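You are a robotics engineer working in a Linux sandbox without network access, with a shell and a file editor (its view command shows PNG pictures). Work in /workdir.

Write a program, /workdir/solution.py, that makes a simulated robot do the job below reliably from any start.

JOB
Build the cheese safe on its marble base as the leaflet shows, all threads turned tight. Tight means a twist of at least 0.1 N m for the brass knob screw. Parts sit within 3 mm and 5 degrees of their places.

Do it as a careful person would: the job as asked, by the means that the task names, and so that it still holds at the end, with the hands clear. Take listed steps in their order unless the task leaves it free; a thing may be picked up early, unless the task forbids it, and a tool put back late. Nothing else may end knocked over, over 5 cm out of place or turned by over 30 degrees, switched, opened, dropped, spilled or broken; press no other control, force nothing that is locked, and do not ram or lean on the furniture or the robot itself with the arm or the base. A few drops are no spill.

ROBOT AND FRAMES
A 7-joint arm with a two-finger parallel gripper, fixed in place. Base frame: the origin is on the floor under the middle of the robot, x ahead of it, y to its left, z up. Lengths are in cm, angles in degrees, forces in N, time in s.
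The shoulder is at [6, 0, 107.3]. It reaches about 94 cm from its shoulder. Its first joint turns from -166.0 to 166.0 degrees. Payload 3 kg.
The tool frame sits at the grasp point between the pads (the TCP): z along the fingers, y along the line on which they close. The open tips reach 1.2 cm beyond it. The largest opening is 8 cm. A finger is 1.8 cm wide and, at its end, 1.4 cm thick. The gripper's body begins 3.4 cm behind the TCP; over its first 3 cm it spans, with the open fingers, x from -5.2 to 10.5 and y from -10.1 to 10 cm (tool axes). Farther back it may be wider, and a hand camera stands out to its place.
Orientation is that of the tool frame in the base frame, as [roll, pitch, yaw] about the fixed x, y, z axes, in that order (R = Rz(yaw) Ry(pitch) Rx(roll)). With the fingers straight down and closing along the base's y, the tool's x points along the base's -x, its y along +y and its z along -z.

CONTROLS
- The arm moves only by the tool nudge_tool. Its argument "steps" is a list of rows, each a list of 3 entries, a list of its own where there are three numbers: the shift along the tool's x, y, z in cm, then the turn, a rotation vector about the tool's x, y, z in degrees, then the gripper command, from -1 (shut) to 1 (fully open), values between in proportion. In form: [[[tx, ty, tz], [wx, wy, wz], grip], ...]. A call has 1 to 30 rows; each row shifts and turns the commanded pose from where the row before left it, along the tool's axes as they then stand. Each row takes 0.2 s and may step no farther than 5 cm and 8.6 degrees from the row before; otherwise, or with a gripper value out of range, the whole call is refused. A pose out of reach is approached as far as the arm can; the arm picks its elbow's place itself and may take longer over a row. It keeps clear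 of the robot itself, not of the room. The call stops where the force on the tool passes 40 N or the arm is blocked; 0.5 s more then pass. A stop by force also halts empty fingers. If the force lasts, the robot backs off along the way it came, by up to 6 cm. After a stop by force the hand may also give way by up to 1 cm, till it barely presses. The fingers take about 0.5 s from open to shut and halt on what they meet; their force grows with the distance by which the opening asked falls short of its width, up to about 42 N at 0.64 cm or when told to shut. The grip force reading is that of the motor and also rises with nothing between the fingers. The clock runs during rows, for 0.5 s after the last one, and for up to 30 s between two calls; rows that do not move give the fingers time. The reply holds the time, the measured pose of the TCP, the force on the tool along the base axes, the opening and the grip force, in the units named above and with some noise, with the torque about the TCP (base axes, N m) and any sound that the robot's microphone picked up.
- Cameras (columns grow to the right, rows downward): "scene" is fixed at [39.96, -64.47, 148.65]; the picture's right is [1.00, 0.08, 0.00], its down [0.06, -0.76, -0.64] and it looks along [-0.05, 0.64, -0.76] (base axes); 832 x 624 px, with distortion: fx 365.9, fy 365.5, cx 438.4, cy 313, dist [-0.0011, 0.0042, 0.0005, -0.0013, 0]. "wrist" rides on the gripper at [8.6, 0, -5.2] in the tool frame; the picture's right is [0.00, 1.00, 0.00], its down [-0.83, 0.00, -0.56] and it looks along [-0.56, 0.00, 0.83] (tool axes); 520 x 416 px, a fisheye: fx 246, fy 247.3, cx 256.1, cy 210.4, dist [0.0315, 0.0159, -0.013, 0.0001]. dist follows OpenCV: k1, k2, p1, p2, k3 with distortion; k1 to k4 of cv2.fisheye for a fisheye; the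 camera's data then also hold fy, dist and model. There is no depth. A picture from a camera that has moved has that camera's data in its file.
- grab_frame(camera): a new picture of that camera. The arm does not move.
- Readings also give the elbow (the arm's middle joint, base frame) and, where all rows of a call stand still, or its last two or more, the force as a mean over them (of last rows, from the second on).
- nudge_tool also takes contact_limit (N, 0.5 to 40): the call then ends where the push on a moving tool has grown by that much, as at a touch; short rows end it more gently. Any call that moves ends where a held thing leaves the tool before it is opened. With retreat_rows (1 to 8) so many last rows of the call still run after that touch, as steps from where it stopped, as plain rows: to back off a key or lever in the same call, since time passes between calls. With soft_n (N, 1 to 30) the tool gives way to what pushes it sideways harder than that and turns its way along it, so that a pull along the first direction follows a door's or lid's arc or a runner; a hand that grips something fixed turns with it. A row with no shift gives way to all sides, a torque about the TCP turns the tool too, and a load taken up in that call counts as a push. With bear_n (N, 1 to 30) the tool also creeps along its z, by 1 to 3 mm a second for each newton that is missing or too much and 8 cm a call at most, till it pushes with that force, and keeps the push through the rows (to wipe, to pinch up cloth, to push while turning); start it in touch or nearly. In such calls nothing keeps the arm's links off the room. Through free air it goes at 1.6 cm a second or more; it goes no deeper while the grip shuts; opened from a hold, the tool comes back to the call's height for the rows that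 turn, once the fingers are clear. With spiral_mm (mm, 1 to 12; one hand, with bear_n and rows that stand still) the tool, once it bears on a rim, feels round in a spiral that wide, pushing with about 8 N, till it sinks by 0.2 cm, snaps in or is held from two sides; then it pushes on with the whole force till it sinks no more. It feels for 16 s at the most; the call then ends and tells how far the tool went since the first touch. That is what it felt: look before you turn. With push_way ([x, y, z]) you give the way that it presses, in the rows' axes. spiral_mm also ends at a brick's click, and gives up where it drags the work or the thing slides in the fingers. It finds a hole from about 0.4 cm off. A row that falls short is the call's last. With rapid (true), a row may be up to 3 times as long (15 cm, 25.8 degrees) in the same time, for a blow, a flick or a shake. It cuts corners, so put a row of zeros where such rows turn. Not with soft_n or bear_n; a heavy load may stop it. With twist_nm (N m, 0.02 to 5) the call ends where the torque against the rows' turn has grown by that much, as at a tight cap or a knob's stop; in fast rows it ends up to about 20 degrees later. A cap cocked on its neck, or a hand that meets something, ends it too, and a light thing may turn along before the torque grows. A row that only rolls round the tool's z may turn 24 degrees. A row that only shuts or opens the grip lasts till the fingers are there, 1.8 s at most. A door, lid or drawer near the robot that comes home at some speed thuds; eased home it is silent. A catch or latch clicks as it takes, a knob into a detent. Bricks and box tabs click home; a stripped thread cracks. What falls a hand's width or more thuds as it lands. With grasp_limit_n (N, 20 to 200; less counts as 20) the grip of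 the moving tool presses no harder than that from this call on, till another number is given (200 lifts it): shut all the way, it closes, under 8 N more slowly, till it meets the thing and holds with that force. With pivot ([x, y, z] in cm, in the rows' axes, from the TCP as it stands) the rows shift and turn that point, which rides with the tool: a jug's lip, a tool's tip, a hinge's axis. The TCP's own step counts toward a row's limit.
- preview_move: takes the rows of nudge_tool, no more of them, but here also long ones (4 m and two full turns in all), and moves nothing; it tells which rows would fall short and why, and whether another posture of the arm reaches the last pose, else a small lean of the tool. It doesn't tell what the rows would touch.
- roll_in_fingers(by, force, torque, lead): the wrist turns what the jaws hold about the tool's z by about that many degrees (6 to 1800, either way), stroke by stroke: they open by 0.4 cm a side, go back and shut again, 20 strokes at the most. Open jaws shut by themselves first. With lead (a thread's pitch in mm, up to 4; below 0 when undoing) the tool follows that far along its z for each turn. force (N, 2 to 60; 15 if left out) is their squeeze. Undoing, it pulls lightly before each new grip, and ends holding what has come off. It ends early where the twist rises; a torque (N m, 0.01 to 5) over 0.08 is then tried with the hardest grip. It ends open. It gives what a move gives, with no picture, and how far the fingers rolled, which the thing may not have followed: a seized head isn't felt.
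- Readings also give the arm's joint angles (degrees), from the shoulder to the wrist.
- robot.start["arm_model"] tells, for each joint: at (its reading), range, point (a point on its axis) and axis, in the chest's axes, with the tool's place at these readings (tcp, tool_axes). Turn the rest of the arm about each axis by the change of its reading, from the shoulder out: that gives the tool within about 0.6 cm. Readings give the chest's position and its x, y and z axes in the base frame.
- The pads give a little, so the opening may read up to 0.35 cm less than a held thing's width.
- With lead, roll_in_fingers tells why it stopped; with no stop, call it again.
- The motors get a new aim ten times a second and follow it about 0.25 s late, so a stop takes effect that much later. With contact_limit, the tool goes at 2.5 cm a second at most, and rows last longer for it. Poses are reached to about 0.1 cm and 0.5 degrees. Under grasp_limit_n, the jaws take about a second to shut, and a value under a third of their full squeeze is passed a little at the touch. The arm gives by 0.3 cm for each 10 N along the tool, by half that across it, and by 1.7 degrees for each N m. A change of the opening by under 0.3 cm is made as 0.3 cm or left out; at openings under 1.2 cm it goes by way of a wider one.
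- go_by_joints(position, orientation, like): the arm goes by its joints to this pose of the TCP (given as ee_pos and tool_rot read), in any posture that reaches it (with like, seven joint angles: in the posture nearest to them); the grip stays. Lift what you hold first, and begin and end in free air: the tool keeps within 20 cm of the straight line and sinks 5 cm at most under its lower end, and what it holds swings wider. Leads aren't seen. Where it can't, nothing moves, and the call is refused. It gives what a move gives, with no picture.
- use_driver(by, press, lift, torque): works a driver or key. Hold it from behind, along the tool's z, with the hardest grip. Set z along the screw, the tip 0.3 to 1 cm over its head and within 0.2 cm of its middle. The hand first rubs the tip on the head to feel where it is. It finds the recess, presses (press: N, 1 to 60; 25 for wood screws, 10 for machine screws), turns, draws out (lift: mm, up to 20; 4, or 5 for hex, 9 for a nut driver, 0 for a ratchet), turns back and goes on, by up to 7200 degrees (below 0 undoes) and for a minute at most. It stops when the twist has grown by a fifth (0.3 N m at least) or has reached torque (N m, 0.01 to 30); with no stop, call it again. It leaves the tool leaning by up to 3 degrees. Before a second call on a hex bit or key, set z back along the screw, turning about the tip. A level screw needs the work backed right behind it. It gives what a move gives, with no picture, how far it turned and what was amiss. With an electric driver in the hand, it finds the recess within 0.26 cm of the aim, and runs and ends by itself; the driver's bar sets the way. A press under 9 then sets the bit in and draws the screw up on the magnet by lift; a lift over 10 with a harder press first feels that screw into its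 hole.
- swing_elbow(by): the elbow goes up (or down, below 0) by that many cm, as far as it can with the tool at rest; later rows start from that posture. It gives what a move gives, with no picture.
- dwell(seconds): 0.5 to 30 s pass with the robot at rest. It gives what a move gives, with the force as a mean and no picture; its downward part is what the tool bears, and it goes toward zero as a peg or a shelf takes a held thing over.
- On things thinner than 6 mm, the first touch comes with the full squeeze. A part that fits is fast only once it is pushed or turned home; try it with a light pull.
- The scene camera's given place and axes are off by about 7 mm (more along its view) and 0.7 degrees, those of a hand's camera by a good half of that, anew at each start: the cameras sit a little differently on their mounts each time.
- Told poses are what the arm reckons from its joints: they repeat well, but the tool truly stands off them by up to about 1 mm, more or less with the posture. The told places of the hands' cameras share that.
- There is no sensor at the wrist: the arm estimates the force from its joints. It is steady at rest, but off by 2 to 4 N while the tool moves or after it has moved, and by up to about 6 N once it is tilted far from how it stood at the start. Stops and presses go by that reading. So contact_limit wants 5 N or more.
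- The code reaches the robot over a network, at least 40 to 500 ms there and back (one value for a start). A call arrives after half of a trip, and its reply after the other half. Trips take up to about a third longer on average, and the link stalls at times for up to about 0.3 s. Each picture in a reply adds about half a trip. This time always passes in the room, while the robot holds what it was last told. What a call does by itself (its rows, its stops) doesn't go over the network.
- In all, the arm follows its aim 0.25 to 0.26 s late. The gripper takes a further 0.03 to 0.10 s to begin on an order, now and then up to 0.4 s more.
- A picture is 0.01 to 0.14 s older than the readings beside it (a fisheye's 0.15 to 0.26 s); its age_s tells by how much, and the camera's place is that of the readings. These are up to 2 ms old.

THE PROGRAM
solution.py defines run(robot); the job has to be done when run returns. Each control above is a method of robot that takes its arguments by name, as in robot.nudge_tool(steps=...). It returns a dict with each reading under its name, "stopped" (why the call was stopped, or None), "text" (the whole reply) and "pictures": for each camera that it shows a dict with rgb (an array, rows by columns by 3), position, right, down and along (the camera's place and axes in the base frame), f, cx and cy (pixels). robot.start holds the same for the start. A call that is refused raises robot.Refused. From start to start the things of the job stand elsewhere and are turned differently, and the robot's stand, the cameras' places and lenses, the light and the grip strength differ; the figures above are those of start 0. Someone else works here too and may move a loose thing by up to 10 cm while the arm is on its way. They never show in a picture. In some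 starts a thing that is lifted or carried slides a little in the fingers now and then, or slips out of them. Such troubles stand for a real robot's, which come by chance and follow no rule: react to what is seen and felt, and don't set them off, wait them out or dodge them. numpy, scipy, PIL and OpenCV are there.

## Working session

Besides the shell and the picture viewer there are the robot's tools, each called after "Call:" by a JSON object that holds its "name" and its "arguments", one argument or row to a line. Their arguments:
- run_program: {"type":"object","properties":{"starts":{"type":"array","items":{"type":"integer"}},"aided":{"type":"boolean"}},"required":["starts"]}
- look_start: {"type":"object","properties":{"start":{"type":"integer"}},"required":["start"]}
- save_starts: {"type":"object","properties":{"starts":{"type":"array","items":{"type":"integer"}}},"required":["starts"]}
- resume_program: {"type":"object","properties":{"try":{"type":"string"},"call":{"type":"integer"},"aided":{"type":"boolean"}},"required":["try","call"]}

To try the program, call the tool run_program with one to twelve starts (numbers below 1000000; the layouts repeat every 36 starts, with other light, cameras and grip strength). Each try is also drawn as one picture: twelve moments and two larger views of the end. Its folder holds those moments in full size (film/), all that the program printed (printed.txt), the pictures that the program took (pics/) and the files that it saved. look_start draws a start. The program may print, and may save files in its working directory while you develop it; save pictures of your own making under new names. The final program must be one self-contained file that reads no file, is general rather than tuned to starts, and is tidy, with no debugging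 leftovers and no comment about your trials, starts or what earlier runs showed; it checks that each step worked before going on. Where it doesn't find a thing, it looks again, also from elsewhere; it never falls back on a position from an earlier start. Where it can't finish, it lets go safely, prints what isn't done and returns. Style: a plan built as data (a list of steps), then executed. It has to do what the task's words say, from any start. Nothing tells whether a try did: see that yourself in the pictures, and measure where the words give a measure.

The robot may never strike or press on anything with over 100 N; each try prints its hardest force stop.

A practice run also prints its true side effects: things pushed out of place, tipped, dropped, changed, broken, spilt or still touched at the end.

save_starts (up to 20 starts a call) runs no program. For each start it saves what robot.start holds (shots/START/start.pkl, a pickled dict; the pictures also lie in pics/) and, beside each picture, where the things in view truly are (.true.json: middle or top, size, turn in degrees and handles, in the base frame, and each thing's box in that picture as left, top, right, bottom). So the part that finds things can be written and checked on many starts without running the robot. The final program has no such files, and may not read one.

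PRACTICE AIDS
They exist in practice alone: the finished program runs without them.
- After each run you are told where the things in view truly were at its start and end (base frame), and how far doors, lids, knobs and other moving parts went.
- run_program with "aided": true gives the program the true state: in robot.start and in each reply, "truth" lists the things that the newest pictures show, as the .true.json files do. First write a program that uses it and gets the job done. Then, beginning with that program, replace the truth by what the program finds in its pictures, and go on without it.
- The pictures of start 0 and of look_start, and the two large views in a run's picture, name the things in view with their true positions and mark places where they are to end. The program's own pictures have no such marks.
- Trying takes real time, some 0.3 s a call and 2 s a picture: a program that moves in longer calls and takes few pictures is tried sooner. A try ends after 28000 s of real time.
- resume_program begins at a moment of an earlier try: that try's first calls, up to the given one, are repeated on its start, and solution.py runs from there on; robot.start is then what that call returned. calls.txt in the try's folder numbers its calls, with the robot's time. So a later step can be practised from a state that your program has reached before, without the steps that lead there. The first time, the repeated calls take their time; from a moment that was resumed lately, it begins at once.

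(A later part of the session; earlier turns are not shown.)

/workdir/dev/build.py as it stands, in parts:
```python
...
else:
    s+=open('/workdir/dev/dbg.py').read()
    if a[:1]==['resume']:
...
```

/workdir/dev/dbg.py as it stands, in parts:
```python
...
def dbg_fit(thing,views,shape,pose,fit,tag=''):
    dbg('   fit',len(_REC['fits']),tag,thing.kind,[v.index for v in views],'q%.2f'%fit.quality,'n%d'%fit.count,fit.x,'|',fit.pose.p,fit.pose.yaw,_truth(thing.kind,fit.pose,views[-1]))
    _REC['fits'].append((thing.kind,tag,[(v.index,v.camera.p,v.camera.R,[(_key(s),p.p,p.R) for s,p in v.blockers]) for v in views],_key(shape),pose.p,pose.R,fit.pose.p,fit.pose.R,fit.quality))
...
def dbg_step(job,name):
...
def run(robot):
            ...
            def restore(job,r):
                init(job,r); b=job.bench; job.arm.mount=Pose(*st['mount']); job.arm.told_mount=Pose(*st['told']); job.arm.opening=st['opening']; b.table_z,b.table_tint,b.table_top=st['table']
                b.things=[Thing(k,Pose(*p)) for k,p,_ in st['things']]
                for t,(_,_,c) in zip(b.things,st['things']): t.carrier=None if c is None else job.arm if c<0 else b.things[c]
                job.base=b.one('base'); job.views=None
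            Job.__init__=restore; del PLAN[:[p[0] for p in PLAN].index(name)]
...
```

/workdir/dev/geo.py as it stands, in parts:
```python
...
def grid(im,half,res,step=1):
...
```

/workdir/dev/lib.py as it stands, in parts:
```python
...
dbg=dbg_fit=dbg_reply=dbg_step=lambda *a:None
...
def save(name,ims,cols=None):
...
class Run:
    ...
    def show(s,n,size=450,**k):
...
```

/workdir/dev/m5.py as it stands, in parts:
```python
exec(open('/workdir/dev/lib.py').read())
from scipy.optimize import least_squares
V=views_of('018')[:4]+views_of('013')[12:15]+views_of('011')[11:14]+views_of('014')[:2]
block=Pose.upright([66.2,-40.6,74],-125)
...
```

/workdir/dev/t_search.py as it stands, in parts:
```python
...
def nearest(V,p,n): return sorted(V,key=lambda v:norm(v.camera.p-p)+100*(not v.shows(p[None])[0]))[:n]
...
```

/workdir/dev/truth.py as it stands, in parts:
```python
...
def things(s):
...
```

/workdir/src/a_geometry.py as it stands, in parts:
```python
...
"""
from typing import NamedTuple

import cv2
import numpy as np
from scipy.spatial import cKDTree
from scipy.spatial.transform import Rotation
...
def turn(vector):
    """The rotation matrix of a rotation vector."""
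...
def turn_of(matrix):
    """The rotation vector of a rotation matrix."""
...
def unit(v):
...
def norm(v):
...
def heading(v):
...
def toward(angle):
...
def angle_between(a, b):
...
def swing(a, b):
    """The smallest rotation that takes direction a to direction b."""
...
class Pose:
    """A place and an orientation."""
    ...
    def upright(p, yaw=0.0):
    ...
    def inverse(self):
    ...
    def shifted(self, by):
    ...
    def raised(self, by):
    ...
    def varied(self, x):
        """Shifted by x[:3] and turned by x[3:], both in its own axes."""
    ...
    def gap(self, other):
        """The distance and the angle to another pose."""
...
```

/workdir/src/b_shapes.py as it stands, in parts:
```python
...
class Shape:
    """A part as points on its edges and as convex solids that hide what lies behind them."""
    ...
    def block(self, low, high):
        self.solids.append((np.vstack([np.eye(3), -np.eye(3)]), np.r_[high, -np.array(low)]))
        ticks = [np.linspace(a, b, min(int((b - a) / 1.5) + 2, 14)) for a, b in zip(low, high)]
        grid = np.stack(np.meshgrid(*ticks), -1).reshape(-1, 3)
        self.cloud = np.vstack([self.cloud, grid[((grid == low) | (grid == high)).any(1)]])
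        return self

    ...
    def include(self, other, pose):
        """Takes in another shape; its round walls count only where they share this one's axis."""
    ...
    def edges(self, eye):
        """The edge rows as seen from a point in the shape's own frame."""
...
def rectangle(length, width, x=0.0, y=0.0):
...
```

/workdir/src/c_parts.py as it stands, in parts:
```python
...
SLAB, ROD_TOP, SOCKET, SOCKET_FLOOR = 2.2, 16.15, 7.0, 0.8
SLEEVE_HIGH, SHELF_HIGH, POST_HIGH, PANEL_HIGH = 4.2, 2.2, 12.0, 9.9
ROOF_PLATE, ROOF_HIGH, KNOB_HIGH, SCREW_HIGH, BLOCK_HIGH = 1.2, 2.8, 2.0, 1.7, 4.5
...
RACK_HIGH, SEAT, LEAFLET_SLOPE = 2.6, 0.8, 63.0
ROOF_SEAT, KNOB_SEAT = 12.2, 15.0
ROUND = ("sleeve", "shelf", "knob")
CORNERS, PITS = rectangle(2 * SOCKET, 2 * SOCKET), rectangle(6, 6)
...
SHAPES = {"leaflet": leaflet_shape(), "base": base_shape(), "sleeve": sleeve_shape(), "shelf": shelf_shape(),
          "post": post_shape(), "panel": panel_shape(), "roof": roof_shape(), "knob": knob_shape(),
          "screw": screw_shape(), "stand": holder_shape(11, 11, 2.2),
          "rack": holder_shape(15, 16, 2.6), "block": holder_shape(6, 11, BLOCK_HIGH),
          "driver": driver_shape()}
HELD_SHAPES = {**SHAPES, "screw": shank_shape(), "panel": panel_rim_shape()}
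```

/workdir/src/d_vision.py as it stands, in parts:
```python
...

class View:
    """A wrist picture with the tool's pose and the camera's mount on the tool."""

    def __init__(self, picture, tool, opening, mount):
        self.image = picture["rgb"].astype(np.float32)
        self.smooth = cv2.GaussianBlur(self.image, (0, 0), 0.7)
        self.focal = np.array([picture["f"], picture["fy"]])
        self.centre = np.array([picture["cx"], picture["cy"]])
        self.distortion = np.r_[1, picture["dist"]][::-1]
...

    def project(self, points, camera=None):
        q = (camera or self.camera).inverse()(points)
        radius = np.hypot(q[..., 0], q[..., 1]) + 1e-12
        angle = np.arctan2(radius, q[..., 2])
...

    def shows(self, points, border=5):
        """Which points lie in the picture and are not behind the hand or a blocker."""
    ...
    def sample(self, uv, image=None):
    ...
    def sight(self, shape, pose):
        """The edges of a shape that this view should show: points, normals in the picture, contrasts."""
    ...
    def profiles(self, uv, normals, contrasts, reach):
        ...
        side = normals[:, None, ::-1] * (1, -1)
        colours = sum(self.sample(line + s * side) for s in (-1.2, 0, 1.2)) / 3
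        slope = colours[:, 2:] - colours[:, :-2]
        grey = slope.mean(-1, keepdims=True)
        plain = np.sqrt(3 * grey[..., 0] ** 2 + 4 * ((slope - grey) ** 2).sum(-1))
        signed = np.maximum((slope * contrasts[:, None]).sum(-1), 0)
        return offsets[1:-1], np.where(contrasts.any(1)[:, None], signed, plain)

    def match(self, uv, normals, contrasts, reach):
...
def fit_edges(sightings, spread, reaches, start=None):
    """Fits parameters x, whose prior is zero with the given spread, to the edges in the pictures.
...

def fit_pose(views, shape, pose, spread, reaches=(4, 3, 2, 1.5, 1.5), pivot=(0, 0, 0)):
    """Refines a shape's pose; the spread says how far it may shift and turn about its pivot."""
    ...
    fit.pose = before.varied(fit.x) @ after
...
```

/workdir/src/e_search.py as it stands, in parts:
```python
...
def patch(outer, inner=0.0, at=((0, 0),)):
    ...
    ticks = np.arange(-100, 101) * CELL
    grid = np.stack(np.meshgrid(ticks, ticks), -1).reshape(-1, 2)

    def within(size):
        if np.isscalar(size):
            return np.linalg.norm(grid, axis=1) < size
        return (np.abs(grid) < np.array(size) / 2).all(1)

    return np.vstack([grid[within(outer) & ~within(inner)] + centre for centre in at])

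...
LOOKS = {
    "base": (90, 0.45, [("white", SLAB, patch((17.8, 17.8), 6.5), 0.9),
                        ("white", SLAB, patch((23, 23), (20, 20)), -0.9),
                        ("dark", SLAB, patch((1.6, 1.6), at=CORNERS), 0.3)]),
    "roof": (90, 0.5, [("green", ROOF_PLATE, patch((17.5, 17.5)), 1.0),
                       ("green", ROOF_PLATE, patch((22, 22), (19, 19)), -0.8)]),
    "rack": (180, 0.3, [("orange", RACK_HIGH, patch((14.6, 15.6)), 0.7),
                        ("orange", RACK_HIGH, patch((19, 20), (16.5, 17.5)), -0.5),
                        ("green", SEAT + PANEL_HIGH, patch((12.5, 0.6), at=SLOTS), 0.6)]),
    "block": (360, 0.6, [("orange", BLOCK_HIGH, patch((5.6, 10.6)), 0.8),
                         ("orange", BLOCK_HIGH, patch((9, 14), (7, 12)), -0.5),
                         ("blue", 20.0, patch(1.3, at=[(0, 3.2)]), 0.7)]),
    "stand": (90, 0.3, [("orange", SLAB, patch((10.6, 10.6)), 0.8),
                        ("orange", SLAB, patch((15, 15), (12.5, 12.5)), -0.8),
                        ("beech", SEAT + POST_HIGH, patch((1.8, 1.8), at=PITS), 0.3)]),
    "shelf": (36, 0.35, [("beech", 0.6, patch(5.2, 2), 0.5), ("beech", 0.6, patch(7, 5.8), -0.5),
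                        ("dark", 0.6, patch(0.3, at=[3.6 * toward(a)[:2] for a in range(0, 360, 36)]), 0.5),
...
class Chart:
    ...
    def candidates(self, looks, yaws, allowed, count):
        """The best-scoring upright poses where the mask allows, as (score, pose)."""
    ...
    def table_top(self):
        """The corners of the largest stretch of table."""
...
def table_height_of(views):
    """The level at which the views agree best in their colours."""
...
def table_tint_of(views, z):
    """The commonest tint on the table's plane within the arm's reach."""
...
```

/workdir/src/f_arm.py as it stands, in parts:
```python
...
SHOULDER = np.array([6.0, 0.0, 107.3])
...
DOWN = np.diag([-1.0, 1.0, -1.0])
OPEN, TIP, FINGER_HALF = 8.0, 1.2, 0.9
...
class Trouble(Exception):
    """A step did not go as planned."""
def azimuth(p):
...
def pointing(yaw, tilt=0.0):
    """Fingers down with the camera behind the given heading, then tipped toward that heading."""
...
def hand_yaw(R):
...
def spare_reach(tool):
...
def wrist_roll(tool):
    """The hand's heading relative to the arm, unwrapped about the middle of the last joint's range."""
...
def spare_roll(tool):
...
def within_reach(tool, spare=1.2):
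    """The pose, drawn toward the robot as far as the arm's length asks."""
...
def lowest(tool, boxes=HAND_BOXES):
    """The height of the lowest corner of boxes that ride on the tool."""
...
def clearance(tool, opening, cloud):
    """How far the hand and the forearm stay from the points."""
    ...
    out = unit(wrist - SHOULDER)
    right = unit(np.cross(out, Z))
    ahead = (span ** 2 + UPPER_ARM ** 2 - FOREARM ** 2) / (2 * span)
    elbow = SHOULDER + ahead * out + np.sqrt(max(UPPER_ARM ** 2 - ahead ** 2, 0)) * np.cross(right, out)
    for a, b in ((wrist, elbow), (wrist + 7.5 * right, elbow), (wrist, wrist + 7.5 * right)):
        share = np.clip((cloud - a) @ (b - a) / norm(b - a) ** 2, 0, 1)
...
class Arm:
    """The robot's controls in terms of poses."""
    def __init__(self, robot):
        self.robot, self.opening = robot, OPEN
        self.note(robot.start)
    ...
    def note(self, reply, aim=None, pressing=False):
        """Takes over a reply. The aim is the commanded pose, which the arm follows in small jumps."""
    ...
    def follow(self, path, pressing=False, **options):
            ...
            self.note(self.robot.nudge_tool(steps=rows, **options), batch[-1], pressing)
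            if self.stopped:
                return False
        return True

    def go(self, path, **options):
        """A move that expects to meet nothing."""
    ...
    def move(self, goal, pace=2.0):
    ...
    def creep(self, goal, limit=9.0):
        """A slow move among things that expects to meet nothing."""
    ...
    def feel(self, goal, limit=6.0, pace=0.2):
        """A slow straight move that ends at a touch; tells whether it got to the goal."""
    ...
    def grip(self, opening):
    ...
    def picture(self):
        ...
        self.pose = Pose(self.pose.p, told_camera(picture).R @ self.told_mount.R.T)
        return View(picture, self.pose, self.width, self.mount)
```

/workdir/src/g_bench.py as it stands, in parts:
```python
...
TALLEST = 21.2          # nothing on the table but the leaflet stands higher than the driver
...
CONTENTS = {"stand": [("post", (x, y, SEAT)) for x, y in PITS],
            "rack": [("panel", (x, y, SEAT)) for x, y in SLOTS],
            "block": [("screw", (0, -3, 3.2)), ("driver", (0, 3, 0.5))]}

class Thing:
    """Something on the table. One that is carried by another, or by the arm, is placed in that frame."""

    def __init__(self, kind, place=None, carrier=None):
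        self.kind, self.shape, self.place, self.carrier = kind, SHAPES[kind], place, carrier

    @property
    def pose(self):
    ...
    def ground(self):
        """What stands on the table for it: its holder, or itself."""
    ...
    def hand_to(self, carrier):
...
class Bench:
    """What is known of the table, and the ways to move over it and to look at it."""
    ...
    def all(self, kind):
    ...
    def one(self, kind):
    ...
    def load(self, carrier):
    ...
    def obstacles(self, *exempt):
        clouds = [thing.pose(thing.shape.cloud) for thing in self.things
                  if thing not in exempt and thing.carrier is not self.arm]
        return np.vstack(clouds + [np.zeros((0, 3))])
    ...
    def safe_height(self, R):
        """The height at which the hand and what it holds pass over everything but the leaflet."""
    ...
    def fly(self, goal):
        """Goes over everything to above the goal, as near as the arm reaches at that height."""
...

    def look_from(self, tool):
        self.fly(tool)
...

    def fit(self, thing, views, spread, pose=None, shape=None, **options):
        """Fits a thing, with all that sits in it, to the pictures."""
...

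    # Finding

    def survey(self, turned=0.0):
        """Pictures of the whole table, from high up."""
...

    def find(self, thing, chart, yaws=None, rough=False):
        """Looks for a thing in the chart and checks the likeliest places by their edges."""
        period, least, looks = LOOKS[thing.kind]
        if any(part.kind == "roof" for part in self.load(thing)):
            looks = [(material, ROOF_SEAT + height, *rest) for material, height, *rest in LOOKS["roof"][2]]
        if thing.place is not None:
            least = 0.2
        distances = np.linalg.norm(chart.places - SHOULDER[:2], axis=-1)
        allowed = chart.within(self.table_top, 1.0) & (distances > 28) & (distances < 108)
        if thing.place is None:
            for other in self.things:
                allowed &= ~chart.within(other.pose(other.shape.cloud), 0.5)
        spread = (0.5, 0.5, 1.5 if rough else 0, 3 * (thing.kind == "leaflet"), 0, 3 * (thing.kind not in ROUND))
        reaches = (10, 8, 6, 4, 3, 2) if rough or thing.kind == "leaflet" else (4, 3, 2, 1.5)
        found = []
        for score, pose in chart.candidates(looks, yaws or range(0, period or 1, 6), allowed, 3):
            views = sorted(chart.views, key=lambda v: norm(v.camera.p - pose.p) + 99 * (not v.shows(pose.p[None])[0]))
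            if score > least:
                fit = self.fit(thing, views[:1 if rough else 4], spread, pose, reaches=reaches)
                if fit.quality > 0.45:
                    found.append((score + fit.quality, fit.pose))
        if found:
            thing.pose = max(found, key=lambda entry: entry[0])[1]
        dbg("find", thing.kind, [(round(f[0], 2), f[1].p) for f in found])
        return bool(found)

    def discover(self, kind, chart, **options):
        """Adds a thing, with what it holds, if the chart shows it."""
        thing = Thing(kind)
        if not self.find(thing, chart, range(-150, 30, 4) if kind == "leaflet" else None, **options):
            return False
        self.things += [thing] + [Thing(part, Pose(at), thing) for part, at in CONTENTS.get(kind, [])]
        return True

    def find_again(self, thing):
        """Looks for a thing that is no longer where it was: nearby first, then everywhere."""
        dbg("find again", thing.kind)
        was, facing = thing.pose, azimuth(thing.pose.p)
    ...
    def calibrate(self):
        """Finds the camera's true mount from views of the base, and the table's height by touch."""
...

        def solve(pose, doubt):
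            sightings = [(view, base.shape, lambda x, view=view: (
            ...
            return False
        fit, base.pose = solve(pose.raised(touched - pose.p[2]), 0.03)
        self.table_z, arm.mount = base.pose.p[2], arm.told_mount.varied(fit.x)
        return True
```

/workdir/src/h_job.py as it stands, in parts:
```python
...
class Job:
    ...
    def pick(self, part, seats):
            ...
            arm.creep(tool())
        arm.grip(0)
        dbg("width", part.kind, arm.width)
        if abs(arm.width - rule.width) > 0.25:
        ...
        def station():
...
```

```bash
cd /workdir && python3 - <<'EOF'
p='src/d_vision.py'; s=open(p).read()
s=s.replace('''        colours = sum(self.sample(line + s * side) for s in (-1.2, 0, 1.2)) / 3
        slope = colours[:, 2:] - colours[:, :-2]
        grey = slope.mean(-1, keepdims=True)
        plain = np.sqrt(3 * grey[..., 0] ** 2 + 4 * ((slope - grey) ** 2).sum(-1))
        signed = np.maximum((slope * contrasts[:, None]).sum(-1), 0)
        return offsets[1:-1], np.where(contrasts.any(1)[:, None], signed, plain)
''','''        colours = sum(self.sample(line + s * side) for s in (-1.2, 0, 1.2)) / 3
        return offsets[1:-1], edge_strength(colours[:, 2:] - colours[:, :-2], contrasts[:, None])
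''')
s=s.replace('''class View:''','''def edge_strength(step, contrast):
    """How strong a step in colour is, where it is of the expected kind."""
    grey = step.mean(-1, keepdims=True)
    plain = np.sqrt(3 * grey[..., 0] ** 2 + 4 * ((step - grey) ** 2).sum(-1))
    return np.where(contrast.any(-1), np.maximum((step * contrast).sum(-1), 0), plain)


class View:''')
i=s.index("def fit_pose(")
s=s[:i]+'''def grid(**axes):
    """All combinations of shifts (x, y, z) and turns (rx, ry, rz), each given as (extent, step)."""
    ticks = [np.arange(-extent, extent + step / 2, step) for extent, step in
             (axes.get(name, (0, 1)) for name in ("x", "y", "z", "rx", "ry", "rz"))]
    return np.stack(np.meshgrid(*ticks), -1).reshape(-1, 6)


def sweep(views, shape, pose, frame, moves):
    """The poses that the moves of a frame give a shape, those whose edges show best first."""
    turns, within, scores = turn(moves[:, 3:]), frame.inverse() @ pose, np.zeros(len(moves))
    for view in views:
        points, _, normals, contrasts = view.sight(shape, pose)
        pick = np.random.default_rng(0).permutation(len(points))[:200 // len(views)]
        if len(pick):
            uv = view.project(frame(within(points[pick]) @ turns.transpose(0, 2, 1) + moves[:, None, :3]))
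            step = view.sample(uv + 1.5 * normals[pick]) - view.sample(uv - 1.5 * normals[pick])
            strength = edge_strength(step, contrasts[pick])
            scores += (strength ** 2 / (strength ** 2 + 15 ** 2)).sum(1)
    while scores.max() > 0:
        best = moves[scores.argmax()]
        yield frame.varied(best) @ within
        scores[(np.abs(moves - best) <= 0.21 * np.ptp(moves, axis=0)).all(1)] = 0


def fit_pose(views, shape, pose, spread, frame=None, moves=None, enough=0.88, reaches=(4, 3, 2, 1.5, 1.5)):
    """Refines a shape's pose. The spread says how far it may shift and turn in the given frame.

    Where that doesn't fit well enough, it starts again from the most promising of the moves.
    """
    frame = frame or pose
    within = frame.inverse() @ pose

    def refine(start):
        origin = start @ within.inverse()
        fit = fit_edges([(view, shape, lambda x, view=view: (origin.varied(x) @ within, view.camera))
                         for view in views], spread, reaches)
        fit.pose = origin.varied(fit.x) @ within
        return fit

    near = refine(pose)
    if moves is None or near.quality >= enough:
        return near
    others = [refine(start) for start in islice(sweep(views, shape, pose, frame, moves), 3)]
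    return max([near] + others, key=lambda fit: fit.quality + 0.05 * (fit is near))
'''
open(p,'w').write(s)

p='src/a_geometry.py'; s=open(p).read()
s=s.replace("from typing import NamedTuple\n","from itertools import islice\nfrom typing import NamedTuple\n").replace("from scipy.spatial import cKDTree","from scipy.optimize import least_squares\nfrom scipy.spatial import cKDTree")
open(p,'w').write(s)

p='src/f_arm.py'; s=open(p).read()
s=s.replace('''    right = unit(np.cross(out, Z))
    ahead''','''    ahead''').replace('''* np.cross(right, out)
''','''* unit(Z - out[2] * out)
    right = unit(np.cross(tool.R[:, 2], wrist - elbow))
''')
s=s.replace('''            if self.stopped:
                return False
''','''            if "left the tool" in (self.stopped or ""):
                raise Trouble("it slipped out of the fingers")
            if self.stopped:
                return False
''')
open(p,'w').write(s)

p='src/g_bench.py'; s=open(p).read()
s=s.replace('''

class Thing:''','''SLID_ON_TABLE = grid(x=(1.5, 0.15), y=(1.5, 0.15), rz=(4.5, 1.5))


class Thing:''',1)
s=s.replace('''        self.kind, self.shape, self.place, self.carrier = kind, SHAPES[kind], place, carrier
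''','''        self.kind, self.shape, self.place, self.carrier = kind, SHAPES[kind], place, carrier
        self.lost = False
''')
s=s.replace('''                  if thing not in exempt and thing.carrier is not self.arm]''','''                  if thing not in exempt and thing.carrier is not self.arm and not thing.lost]''')
i=s.index("    def fit(self"); j=s.index("    # Finding")
s=s[:i]+'''    def outline_of(self, thing):
        """The shape of a thing with all that sits in it."""
        shape = Shape().include(thing.shape, Pose())
        for part in self.load(thing):
            shape.include(part.shape, part.place)
        return shape

    def blockers(self, thing, tool, near):
        """What may hide a thing near a point from the camera."""
        return [(other.shape, tool @ other.place if other.carrier is self.arm else other.pose)
                for other in self.things if thing not in (other, other.carrier) and not other.lost
                and (other.carrier is self.arm or norm(other.pose.p - near) < 35)]

    def fit(self, thing, views, spread, pose=None, **options):
        """Fits a thing, with all that sits in it, to the pictures."""
        shape, pose = self.outline_of(thing), pose or thing.pose
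        for view in views:
            view.blockers = self.blockers(thing, view.tool, pose.p)
        fit = fit_pose(views, shape, pose, spread, **options)
        dbg_fit(thing, views, shape, pose, fit)
        return fit

    def confirm(self, thing, view, doubt=0.3):
        """Whether a thing that stands on the table is about where it was; its place is refined if so."""
        spin = 0 if thing.kind in ROUND else 3 * doubt
        fit = self.fit(thing, [view], (doubt, doubt, 0.04, 0, 0, spin), moves=SLID_ON_TABLE, enough=0.74)
        if fit.quality < 0.58 or fit.count < 20:
            return False
        thing.pose = Pose.upright([*fit.pose.p[:2], self.table_z], fit.pose.yaw)
        return True

'''+s[j:]
i=s.index("    def find(self"); j=s.index("    def find_again")
s=s[:i]+'''    def find(self, thing, chart, yaws=None, rough=False):
        """Looks for a thing in the chart and checks the likeliest places by their edges."""
        period, least, looks = LOOKS[thing.kind]
        if any(part.kind == "roof" for part in self.load(thing)):
            looks = [(material, ROOF_SEAT + height, *rest) for material, height, *rest in LOOKS["roof"][2]]
        distances = np.linalg.norm(chart.places - SHOULDER[:2], axis=-1)
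        allowed = chart.within(self.table_top, 1.0) & (distances > 28) & (distances < 108)
        if thing.lost:
            for other in self.things:
                if not other.lost and other.carrier is None:
                    allowed &= ~chart.within(other.pose(other.shape.cloud))
        spread = (0.5, 0.5, 1.5 * rough, 3 * (thing.kind == "leaflet"), 0, 3 * (thing.kind not in ROUND))
        reaches = (10, 8, 6, 4, 3, 2) if rough or thing.kind == "leaflet" else (4, 3, 2, 1.5)
        found = []
        for score, pose in chart.candidates(looks, yaws or range(0, period or 1, 6), allowed, 3):
            if score > least and not (found and found[0][0] > score + 1):
                views = sorted(chart.views, key=lambda v: norm(v.camera.p - pose.p) - 99 * v.shows(pose.p[None])[0])
                fit = self.fit(thing, views[:1 if rough else 4], spread, pose, reaches=reaches,
                               moves=SLID_ON_TABLE, enough=0.74)
                if fit.quality > 0.55:
                    found.append((score + fit.quality, fit.pose))
        if found:
            thing.pose, thing.lost = max(found, key=lambda entry: entry[0])[1], False
        dbg("find", thing.kind, [(round(float(f[0]), 2), f[1].p) for f in found])
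        return bool(found)

    def discover(self, kind, chart, **options):
        """Adds a thing, with what it holds, if the chart shows it."""
        thing = Thing(kind, Pose())
        group = [thing] + [Thing(part, Pose(at), thing) for part, at in CONTENTS.get(kind, [])]
        thing.lost = True
        self.things += group
        if not self.find(thing, chart, range(-150, 30, 4) if kind == "leaflet" else None, **options):
            del self.things[-len(group):]
        return not thing.lost

'''+s[j:]
i=s.index("        def solve(pose, doubt):"); j=s.index("        arm.grip(0)\n        on_rod")
s=s[:i]+'''        def placed(x, view):
            return start.varied([*x[6:9], 0, 0, x[9]]), view.tool @ arm.told_mount.varied(x)

        def solve(x, doubt):
            sightings = [(view, base.shape, lambda x, view=view: placed(x, view)) for view in views]
            fit = fit_edges(sightings, [0.5] * 3 + [0.7] * 3 + [1, 1, doubt, 2], (4, 3, 2, 1.5, 1.5), x)
            dbg("calibration", fit.x, fit.quality, start.p)
            return fit, placed(fit.x, views[0])[0]

        marks = np.array([(x, y, SLAB) for x, y in CORNERS] + [ROD_TOP * Z])
        wide = grid(x=(2.4, 0.3), y=(2.4, 0.3), z=(2, 0.5), rz=(2, 2))
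        seen = [view.project(self.fit(base, [view], (1, 1, 1, 1, 1, 2), moves=wide).pose(marks)) for view in views]

        def misses(x):
            return np.concatenate([x] + [(view.project(placed(x, view)[0](marks), placed(x, view)[1]) - uv).ravel()
                                         for view, uv in zip(views, seen)])

        fit, pose = solve(least_squares(misses, np.zeros(10), loss="soft_l1").x, 1.5)
        if fit.quality < 0.85:
            return False
'''+s[j:]
s=s.replace('''        fit, base.pose = solve(pose.raised(touched - pose.p[2]), 0.03)
''','''        start = pose.raised(touched - pose.p[2])
        fit, base.pose = solve(np.r_[fit.x[:6], np.zeros(4)], 0.03)
''')
s=s.replace('''    def look_from(self, tool):''','''    def rise(self):
        """Draws the hand straight up, with care, to where it can fly."""
        arm = self.arm
        lack = self.safe_height(arm.aim.R) - arm.aim.p[2]
        if lack > 0:
            arm.creep(within_reach(arm.aim.raised(min(lack, 3)), 0.3), 20)
            arm.creep(within_reach(arm.aim.raised(max(lack - 3, 0))), 20)

    def look_from(self, tool):''')
open(p,'w').write(s)

p='src/e_search.py'; s=open(p).read()
s=s.replace('"base": (90, 0.45,','"base": (90, 0.2,').replace('"rack": (180, 0.3,','"rack": (180, 0.2,').replace('"block": (360, 0.6,','"block": (360, 0.4,').replace('"stand": (90, 0.3,','"stand": (90, 0.2,').replace('"shelf": (36, 0.35,','"shelf": (36, 0.25,')
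s=s.replace("grid = np.stack(np.meshgrid(ticks, ticks)","points = np.stack(np.meshgrid(ticks, ticks)").replace("np.linalg.norm(grid, axis=1)","np.linalg.norm(points, axis=1)").replace("np.abs(grid) <","np.abs(points) <").replace("[grid[within","[points[within")
open(p,'w').write(s)
p='src/b_shapes.py'; s=open(p).read()
s=s.replace("grid = np.stack","points = np.stack").replace("grid[((grid == low) | (grid == high)).any(1)]","points[((points == low) | (points == high)).any(1)]")
open(p,'w').write(s)
EOF
cat > src/h_hands.py <<'EOF'

# ---------------------------------------------------------------------------------- handling

class Handling(NamedTuple):
    """How a kind of part is held."""
    height: float       # of the grasp point over the part's foot
    ledge: float        # of the surface under the fingertips over the part's foot
    width: float        # that the fingers read when they hold it
    opening: float      # of the fingers as they come in
    yaws: range         # the hand's possible headings in the part's frame
    tilts: tuple        # the hand's possible tilts
    play: tuple         # how much the part may shift and turn in the fingers, in the tool's axes


class Seat(NamedTuple):
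    """Where a part can be put. The heights are those of its foot over the table."""
    carrier: Thing      # None for the table
    place: Pose
    mouth: float        # where it enters
    release: float      # where it is let go

    def pose(self, height):
        place = self.carrier.pose @ self.place if self.carrier else self.place
        return place.raised(height - (self.place.p[2] if self.carrier else 0))


ANY_YAW, ANY_TILT = range(0, 360, 10), (0, 10, 15, -10, -15, -20, -24, -28, -32, -36, -40, -45)
ROUND_PLAY = (0.3, 0.1, 0.05, 0.5, 1, 0)
HANDLING = {
    "sleeve": Handling(4.1, 0.0, 2.3, 4.0, ANY_YAW, ANY_TILT, ROUND_PLAY),
    "shelf": Handling(2.1, 0.6, 2.7, 4.4, ANY_YAW, ANY_TILT, ROUND_PLAY),
    "post": Handling(10.5, 0.0, 2.17, 3.6, range(0, 360, 90), (0,), (0.2, 0.1, 0.04, 0.7, 1, 1)),
    "panel": Handling(9.8, 0.0, 0.55, 2.2, range(0, 360, 180), (0,), (0.2, 0.03, 0.04, 0.3, 0.7, 0.3)),
    "roof": Handling(2.55, ROOF_PLATE, 4.27, 6.4, ANY_YAW, ANY_TILT, (0.2, 0.1, 0.04, 0.3, 0.7, 1)),
    "knob": Handling(1.6, 0.0, 3.3, 5.0, ANY_YAW, ANY_TILT, ROUND_PLAY),
    "screw": Handling(2.75, 1.3, 0.9, 2.4, range(0, 360, 5), (10, -10), (0.3, 0.15, 0.03, 2, 2, 0)),
    "driver": Handling(17.7, 0.0, 3.15, 5.0, range(90, 360, 180), (0,), (0.1, 0.05, 0.04, 0.7, 1, 0)),
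}
HOLDER_HIGH = {"stand": SLAB, "rack": RACK_HIGH, "block": BLOCK_HIGH}
SLID_IN_FINGERS = grid(x=(1.0, 0.1), z=(1.0, 0.1), ry=(10, 1))
# Sideways offsets, in the part's frame, that are tried in turn when a part does not go in.
OFFSETS = [(0.1 * x, 0.1 * y) for x, y in ((0, 0), (0, 0), (0, 1), (0, -1), (1, 0), (-1, 0), (1, 1), (-1, -1),
                                           (1, -1), (-1, 1), (0, 2), (0, -2), (2, 0), (-2, 0))]


class Hands:
    """Taking parts and putting them in."""

    def __init__(self, bench):
        self.arm, self.bench = bench.arm, bench
        self.origin = self.bound_for = None       # the seats that the part in hand comes from and goes to

    @property
    def held(self):
        return next(iter(self.bench.load(self.arm)), None)

    def foot_height(self, part):
        return part.pose.p[2] - self.bench.table_z

    def see(self, thing, station):
        """Looks at a thing from over a station, and finds it again if it was moved."""
        for _ in range(3):
            view = self.bench.look_from(station())
            if self.bench.confirm(thing.ground, view):
                return view
            self.bench.find_again(thing.ground)
        raise Trouble(f"the {thing.ground.kind} could not be measured")

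    # Choosing a grasp

    def ease(self, tools, opening, cloud):
        """How comfortably the arm takes the poses: 1 with room to spare, below 0 where it can't."""
        ease = min(1.0, *(spare_roll(tool) / 12 for tool in tools), *(spare_reach(tool) / 1.3 for tool in tools),
                   lowest(tools[0]) - self.bench.table_z - 0.3)
        if ease < -1:
            return ease
        return min(ease, *(clearance(tool, opening, cloud) / 1.5 for tool in tools),
                   clearance(within_reach(tools[-1].raised(7)), opening, cloud) / 1.5)

    def approach(self, part, tool):
        """From where the hand comes in to a grasp."""
        if part.kind == "screw" and part.carrier:
            return tool.shifted(3 * part.carrier.pose.R @ -Y + 2 * Z)
        return tool.varied([0, 0, -4.5, 0, 0, 0])

    def best_seat(self, part, grasp, seats):
        """Of seats that are all alike, the easiest to reach with a grasp, and its ease."""
        carrier = seats[0].carrier
        cloud = self.bench.obstacles(part, carrier, *(self.bench.load(carrier) if carrier else []))

        def ease(seat):
            tools = [seat.pose(height) @ grasp for height in (seat.release, seat.mouth + 0.5)]
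            return self.ease(tools, HANDLING[part.kind].opening, cloud) - 0.0002 * abs(wrist_roll(tools[0]))

        return max(((ease(seat), seat) for seat in seats), key=lambda entry: entry[0])

    def choose_grasp(self, part, seats):
        """The best grasp, in the part's frame, for taking it and for putting it into one of the seats."""
        rule, options = HANDLING[part.kind], []
        cloud = self.bench.obstacles(part, *[part.carrier] * (part.kind == "screw"))
        for tilt in rule.tilts:
            tips = TIP * np.cos(np.radians(tilt)) + FINGER_HALF * np.sin(np.radians(abs(tilt)))
            for yaw in rule.yaws:
                grasp = Pose(max(rule.height, rule.ledge + tips + 0.12) * Z, pointing(yaw, tilt))
                tool = Pose.upright(part.pose.p, part.pose.yaw) @ grasp
                ease = self.ease([tool, self.approach(part, tool)], rule.opening, cloud)
                options.append((0.006 * abs(tilt) + 0.0002 * abs(wrist_roll(tool)), ease, grasp))
            if tilt == 0 and max(option[1] for option in options) == 1 and self.best_seat(part, grasp, seats)[0] > 0.9:
                break
        options = sorted(options, key=lambda option: option[0] - option[1])[:12]
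        options = [(cost, min(ease, self.best_seat(part, grasp, seats)[0]), grasp) for cost, ease, grasp in options]
        _, ease, grasp = min(options, key=lambda option: option[0] - option[1])
        dbg("grasp", part.kind, "yaw", hand_yaw(grasp.R), "tilt", angle_between(grasp.R[:, 2], -Z), (ease,))
        if ease < -0.4:
            raise Trouble(f"the hand cannot get at the {part.kind} or at its place")
        return grasp

    # Taking a part

    def come_near(self, part, seats):
        """Brings the open hand close to a part, measuring it on the way, and returns the grasp's pose."""
        arm, rule = self.arm, HANDLING[part.kind]
        arm.grip(rule.opening if part.kind == "screw" else min(OPEN, rule.opening + 2))
        for _ in range(4):
            planned, grasp = part.pose, self.choose_grasp(part, seats)

            def tool():
                return Pose.upright(part.pose.p, part.pose.yaw) @ grasp

            self.see(part, lambda: self.approach(part, tool()))
            if planned.gap(part.pose)[0] < 1.0:
                arm.creep(self.approach(part, tool()))
                if self.bench.confirm(part.ground, arm.picture(), 0.2):
                    return tool()
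        raise Trouble(f"the {part.kind} could not be measured")

    def pick(self, part, seats):
        """Takes a part in such a way that it can go into one of the seats."""
        arm, rule = self.arm, HANDLING[part.kind]
        tool = self.come_near(part, seats)
        before = self.approach(part, tool)
        arm.grip(rule.opening)
        if part.kind == "screw":
            arm.creep(tool.raised(0.5))
            if arm.feel(tool.raised(-0.5), pace=0.1):
                raise Trouble("the fingers did not meet what the screw stands in")
            arm.move(arm.aim.raised(0.1))
        else:
            arm.move(before)
            arm.creep(tool)
        arm.grip(0)
        dbg("width", part.kind, arm.width)
        if abs(arm.width - rule.width) > 0.25:
            arm.grip(rule.opening)
            arm.creep(before)
            raise Trouble(f"the fingers missed the {part.kind}")
        holder = part.carrier
        self.origin = Seat(holder, part.place, HOLDER_HIGH.get(holder and holder.kind, 0.7), self.foot_height(part))
        self.bound_for = None
        part.hand_to(arm)
        self.centre_in_fingers(part)
        if holder:
            arm.creep(within_reach(arm.aim.raised(self.origin.mouth - self.origin.release + 0.9), 0.3), 15)
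        if part.kind == "screw" or not holder:
            arm.creep(arm.aim.shifted(before.p - tool.p), 15)
        self.measure_hold(part, arm.picture())

    def centre_in_fingers(self, part):
        """The shutting fingers centre a part between them and square it up."""
        up, R = HANDLING[part.kind].height * Z, part.place.R
        if part.kind in ("post", "panel", "driver"):
            across = R[:, np.abs(R[1, :2]).argmax()]
            R = swing(across * np.sign(across[1]), Y) @ R
        part.place = Pose(part.place(up) * (1, 0, 1) - R @ up, R)

    def measure_hold(self, part, view):
        """Measures how a part sits in the fingers."""
        rule, shape = HANDLING[part.kind], HELD_SHAPES[part.kind]
        if abs(self.arm.width - rule.width) > 0.3:
            raise Trouble(f"the {part.kind} is no longer in the fingers")
        view.blockers = []
        pinch = Pose(part.pose(min(rule.height, part.shape.cloud[:, 2].max() - 0.2) * Z), view.tool.R)
        fit = fit_pose([view], shape, part.pose, rule.play, pinch, SLID_IN_FINGERS)
        dbg_fit(part, [view], shape, part.pose, fit, "held")
        if fit.quality > 0.45:
            part.pose = fit.pose

    # Putting it in

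    def lookout(self, part, carrier, tool):
        """A pose near the tool's from which the carrier shows past the part in the fingers."""
        view, shape, ahead = self.arm.last_view, self.bench.outline_of(carrier), toward(hand_yaw(tool.R))

        def merit(pose):
            count = len(view.imagined(pose, [(part.shape, pose @ part.place)]).sight(shape, carrier.pose)[0])
            return min(count, 90) - norm(pose.p - tool.p)

        return max((within_reach(tool.shifted(by * ahead)) for by in range(3, 22, 2)), key=merit)

    def insert(self, part, seats):
        """Brings a held part over a seat, lowers it until it is in, and lets go."""
        arm, bench = self.arm, self.bench
        seat = self.bound_for = self.best_seat(part, part.place.inverse(), seats)[1]
        carrier, in_sight = seat.carrier, seat.carrier and part.kind != "roof"

        def tool(height, offset=(0, 0)):
            return seat.pose(height) @ Pose([*offset, 0]) @ part.place.inverse()

        if in_sight:
            self.measure_hold(part, self.see(carrier, lambda: tool(seat.mouth)))
        elif carrier:
            self.see(carrier, lambda: self.lookout(part, carrier, tool(TALLEST + 2)))
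        bench.fly(tool(seat.mouth))
        arm.creep(tool(seat.mouth + 0.5))
        for offset in OFFSETS:
            view = arm.picture()
            self.measure_hold(part, view)
            if in_sight and not bench.confirm(carrier, view, 0.15):
                raise Trouble(f"the {carrier.kind} is not under the {part.kind}")
            arm.move(tool(seat.mouth + 0.3, offset))
            if not arm.feel(tool(seat.mouth - 0.6, offset), 7, 0.15):
                dbg("stuck", part.kind, offset, seat.pose(seat.mouth).inverse()(part.pose.p))
            if self.foot_height(part) < seat.mouth - 0.42:
                arm.feel(tool(seat.release - 0.35, offset), 9, 0.4)
                dbg("down", part.kind, offset, self.foot_height(part) - seat.release)
                if self.foot_height(part) < seat.release + 0.25:
                    return self.let_go(part, seat)
            arm.creep(arm.aim.raised(seat.mouth + 0.5 - self.foot_height(part)), 20)
        raise Trouble(f"the {part.kind} does not go in")

    def let_go(self, part, seat):
        arm = self.arm
        arm.grip(HANDLING[part.kind].opening)
        part.place, part.carrier = seat.place, seat.carrier
        arm.creep(within_reach(arm.aim.raised(6), 0.5))
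        if not self.sits(part, arm.picture()):
            part.hand_to(None)
            part.lost = True
            raise Trouble(f"the {part.kind} does not sit where it was put")

    def sits(self, part, view):
        """Whether a picture shows a part at its place."""
        fit = self.bench.fit(part, [view], (0.08, 0.08, 0.15, 0, 0, 0))
        return fit.quality > 0.5 and abs(fit.x[2]) < 0.3 or part.kind == "screw"

    def transfer(self, part, seats):
        if part.lost:
            self.retrieve(part)
        if part.carrier is not seats[0].carrier:
            if part is not self.held:
                self.pick(part, seats)
            self.insert(part, seats)

    def touch(self, point, R):
        """The height over the table at which the shut fingertips meet something at a point."""
        arm, tool = self.arm, Pose(point + TIP * Z, R)
        arm.grip(0)
        arm.creep(tool.raised(1.5))
        arm.feel(tool.raised(-0.4), 7, 0.15)
        height = arm.pose.p[2] - TIP - self.bench.table_z
        arm.move(arm.aim.raised(2))
        return height

    # After a mishap

    def recover(self):
        """Gets the hand clear and empty: a part that it still holds goes back to where it came from."""
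        part = self.held
        if part and abs(self.arm.width - HANDLING[part.kind].width) > 0.3:
            part.hand_to(None)
            part.lost = True
        self.bench.rise()
        if self.held:
            self.insert(part, [self.origin])

    def retrieve(self, part):
        """Finds a part that got away: in its seat, back in its holder or on the table."""
        bench, fell = self.bench, part.pose
        self.arm.grip(OPEN)
        for seat in (self.bound_for, self.origin):
            if seat and seat.carrier and norm((seat.pose(0).p - fell.p)[:2]) < 3:
                view = self.see(seat.carrier, lambda: Pose(seat.pose(0).p, pointing(azimuth(fell.p))))
                part.place, part.carrier = seat.place, seat.carrier
                if self.sits(part, view):
                    part.lost = False
                    return
        part.carrier, part.place = None, Pose.upright([*fell.p[:2], bench.table_z], fell.yaw)
        if part.kind not in LOOKS:
            dbg("GONE", part.kind, fell.p, [bench.look_from(Pose(fell.p, pointing(azimuth(fell.p) + a))).index for a in (0, 90)])
            raise Trouble(f"the {part.kind} was not found again")
        bench.find_again(part)

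    # Bringing things within reach

    def draw_near(self, holder, grasps, width, by, most):
        """Slides a holder toward the robot, holding it by one of the grasps, given in its frame."""
        arm, bench = self.arm, self.bench
        cloud = bench.obstacles(holder, *bench.load(holder))
        half, inward = holder.shape.cloud[:, :2].max(0), azimuth(holder.pose.p) + 180

        def room(shift):
            beyond = [np.abs(holder.pose.shifted(share * shift).inverse()(cloud)[:, :2]) - half
                      for share in (0.3, 0.65, 1)]
            corners = holder.pose.shifted(shift)([(x, y, 0) for x, y in rectangle(*2 * half)])
            on_table = min(cv2.pointPolygonTest(np.float32(bench.table_top), tuple(c[:2]), True) for c in corners)
            return min(1.5, on_table + 1, *(b.max(1).min() for b in beyond))

        def merit(grasp):
            tool = holder.pose @ grasp
            return self.ease([tool, tool.shifted(shift)], width + 2, cloud) - 0.002 * abs(wrist_roll(tool))

        shifts = [min(most, by / np.cos(np.radians(off))) * toward(inward + off) for off in range(-60, 61, 5)]
        shift = max(shifts, key=lambda s: room(s) - 0.1 * norm(s) + 2 * s @ toward(inward))
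        dbg("draw", holder.kind, shift, room(shift))
        if room(shift) < 0:
            raise Trouble(f"there is no room to draw the {holder.kind} nearer")
        grasp = max(grasps, key=merit)
        arm.grip(width + 2)
        self.see(holder, lambda: holder.pose @ grasp)
        arm.creep(within_reach((holder.pose @ grasp).raised(4), 0.3))
        arm.creep(holder.pose @ grasp)
        arm.grip(0)
        start = arm.pose.p
        if abs(arm.width - width) < 0.3:
            arm.feel(arm.aim.shifted(shift), 30, 0.25)
        arm.grip(width + 2)
        holder.pose = holder.pose.shifted((arm.pose.p - start) * (1, 1, 0))
        arm.creep(within_reach(arm.aim.raised(5)))
        self.see(holder, lambda: holder.pose @ grasp)
EOF
rm src/h_job.py; cat > src/i_job.py <<'EOF'

# --------------------------------------------------------------------------------------- job

KNOB_TOP = KNOB_SEAT + KNOB_HIGH
POST_TOP = SOCKET_FLOOR + POST_HIGH
# For the parts that go over the rod: the heights of the foot at the end and where it is let go.
ON_ROD = {"sleeve": (SLAB, 9.4), "shelf": (SLAB + SLEEVE_HIGH, 11.4),
          "roof": (ROOF_SEAT, ROOF_SEAT), "knob": (KNOB_SEAT, KNOB_SEAT)}
TWIST = 0.35            # N m, for the knob screw


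class Job:
    """The steps of the job. Each raises Trouble if it did not work, and can then be run again."""

    def __init__(self, robot):
        self.robot, self.arm = robot, Arm(robot)
        self.bench = Bench(self.arm)
        self.hands = Hands(self.bench)
        self.base = self.views = None

    def find_base(self):
        bench = self.bench
        self.views = bench.survey()
        bench.things, bench.table_z = [], table_height_of(self.views)
        bench.table_tint = table_tint_of(self.views, bench.table_z)
        chart = bench.chart(self.views)
        bench.table_top = chart.table_top()
        if not bench.discover("base", chart, rough=True):
            raise Trouble("the base was not found")
        self.base = bench.one("base")
        if not bench.calibrate():
            raise Trouble("the base could not be measured")

    def find_parts(self):
        bench = self.bench
        chart = bench.chart(self.views or bench.survey(turned=-8))
        self.views = None
        missing = [kind for kind in LOOKS if not bench.all(kind) and not bench.discover(kind, chart)]
        if set(missing) - {"leaflet"}:
            raise Trouble("not found: " + ", ".join(missing))

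    def slide_on(self, kind):
        height, release = ON_ROD[kind]
        self.hands.transfer(self.bench.one(kind), [Seat(self.base, Pose.upright(height * Z, yaw), ROD_TOP, release)
                                                   for yaw in range(0, 360, 90 if kind == "roof" else 30)])

    def bring_base_near(self):
        """Draws the base nearer if the hand could not get over its far side."""
        over = [Pose(self.base.pose(SOCKET * toward(yaw) + (POST_TOP + PANEL_HIGH + 0.5) * Z), DOWN)
                for yaw in range(0, 360, 90)]
        lack = 0.4 - min(spare_reach(tool) for tool in over)
        if lack > 0:
            grasps = [Pose((ROD_TOP - 1.6) * Z, pointing(yaw, tilt)) for yaw in ANY_YAW for tilt in (0, 15, 30)]
            self.hands.draw_near(self.base, grasps, 1.3, lack + 0.8, 14)

    def next_of(self, kind):
        """Of the parts of a kind that are not in the safe, one that is astray, or else the nearest."""
        return min((part for part in self.bench.all(kind) if part.carrier is not self.base),
                   key=lambda part: (isinstance(part.carrier, Thing), norm(part.pose.p - SHOULDER)))

    def views_round(self, thing):
        self.arm.grip(OPEN)
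        return [self.hands.see(thing, lambda: Pose(thing.pose.p, pointing(azimuth(thing.pose.p) + yaw)))
                for yaw in (-35, 55, 145)]

    def read_grooves(self):
        """Finds which way each post's grooves face."""
        bench, stand = self.bench, self.bench.one("stand")
        views = self.views_round(stand)
        for post in bench.load(stand):
            fits = [bench.fit(post, views, (0.15, 0.15, 0.03, 0.5, 0.5, 2), post.pose @ Pose.upright((0, 0, 0), yaw))
                    for yaw in range(0, 360, 90)]
            post.pose = max(fits, key=lambda fit: fit.quality).pose

    def set_post(self, corner):
        x, y = corner
        place = Pose.upright((x, y, SOCKET_FLOOR), heading((-x, -y)) - 45)
        self.hands.transfer(self.next_of("post"), [Seat(self.base, place, SLAB, SOCKET_FLOOR)])

    def measure_posts(self):
        views = self.views_round(self.base)
        for post in self.bench.all("post"):
            post.pose = self.bench.fit(post, views, (0.02, 0.02, 0.02, 0.5, 0.5, 1)).pose

    def bring_rack_near(self):
        """Draws the rack nearer by its nearest panel if the hand could not get at the farthest."""
        rack, rule = self.bench.one("rack"), HANDLING["panel"]
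        lack = 0.4 - min(spare_reach(Pose(panel.pose(rule.height * Z), DOWN)) for panel in self.bench.load(rack))
        if lack > 0:
            grasps = [self.next_of("panel").place @ Pose(rule.height * Z, pointing(yaw)) for yaw in rule.yaws]
            self.hands.draw_near(rack, grasps, rule.width, lack + 0.8, 4.5)

    def set_panel(self, side):
        tops = [min((post.place(POST_HIGH * Z) for post in self.bench.all("post")),
                    key=lambda top: norm(top[:2] - CORNERS[corner % 4])) for corner in (side, side + 1)]
        middle, along = (tops[0] + tops[1]) / 2, heading(tops[1] - tops[0])
        panel = self.next_of("panel")
        self.hands.transfer(panel, [Seat(self.base, Pose.upright((*middle[:2], SLAB), along + yaw), POST_TOP, 3.65)
                                    for yaw in (0, 180)])
        top = self.hands.touch(panel.pose(PANEL_HIGH * Z), self.arm.aim.R)
        dbg("panel top", top - SLAB - PANEL_HIGH)

    def set_screw(self):
        self.hands.transfer(self.bench.one("screw"), [Seat(self.base, Pose.upright(15.7 * Z, yaw), KNOB_TOP, 16.1)
                                                      for yaw in range(0, 360, 30)])

    def run_screw_in(self):
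        """Turns the screw down with the fingers."""
        arm, base = self.arm, self.base

        def tool():
            return Pose(base.pose((KNOB_TOP + 1.75) * Z), pointing(azimuth(base.pose.p) + 45))

        self.hands.see(base, tool)
        arm.grip(2.2)
        arm.creep(tool().raised(3))
        self.bench.confirm(base, arm.picture(), 0.15)
        arm.move(tool().raised(3))
        arm.creep(tool())
        for _ in range(3):
            arm.note(self.robot.roll_in_fingers(by=720, force=15, torque=0.06, lead=0.8))
            if arm.stopped:
                break
        arm.grip(2.2)
        arm.creep(arm.aim.raised(4))
        top = self.hands.touch(base.pose((KNOB_TOP + 0.4) * Z), tool().R)
        dbg("screw top", top - KNOB_TOP)

    def take_driver(self):
        arm, bench, hands, driver = self.arm, self.bench, self.hands, self.bench.one("driver")
        if driver.lost:
            hands.retrieve(driver)
        arm.grip(OPEN)
        views = []
        for yaw in (0, 90):
            R = min((pointing(driver.pose.yaw + yaw + flip) for flip in (0, 180)),
                    key=lambda R: abs(wrist_roll(Pose(driver.pose.p, R)) - 45))
            views.append(hands.see(driver, lambda: Pose(driver.pose.p - 2 * toward(hand_yaw(R)), R)))
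        driver.pose = bench.fit(driver, views, (0.1, 0.1, 0.05, 0.7, 0.7, 0), frame=driver.pose.raised(3)).pose
        hands.pick(driver, [Seat(driver.carrier, driver.place, BLOCK_HIGH, 0.5)])

    def tighten(self):
        arm, bench, hands, base, driver = self.arm, self.bench, self.hands, self.base, self.bench.one("driver")
        if hands.held is not driver:
            self.take_driver()

        def tool(offset=(0, 0)):
            R = pointing(azimuth(base.pose.p) + 45)
            return Pose(base.pose((*offset, KNOB_TOP + 1.0)) - R @ driver.place.p, R)

        hands.see(base, tool)
        for offset in OFFSETS[:6]:
            arm.creep(tool())
            view = arm.picture()
            hands.measure_hold(driver, view)
            bench.confirm(base, view, 0.15)
            arm.move(tool(offset))
            reply = self.robot.use_driver(by=720, press=10, lift=4, torque=TWIST)
            arm.note(reply)
            depth = hands.foot_height(driver) - KNOB_TOP
            dbg("driven", reply.get("turned"), arm.stopped, depth)
            arm.move(arm.aim.raised(1.5))
            if "twist" in (reply["stopped"] or "") and depth < 0.15:
                return
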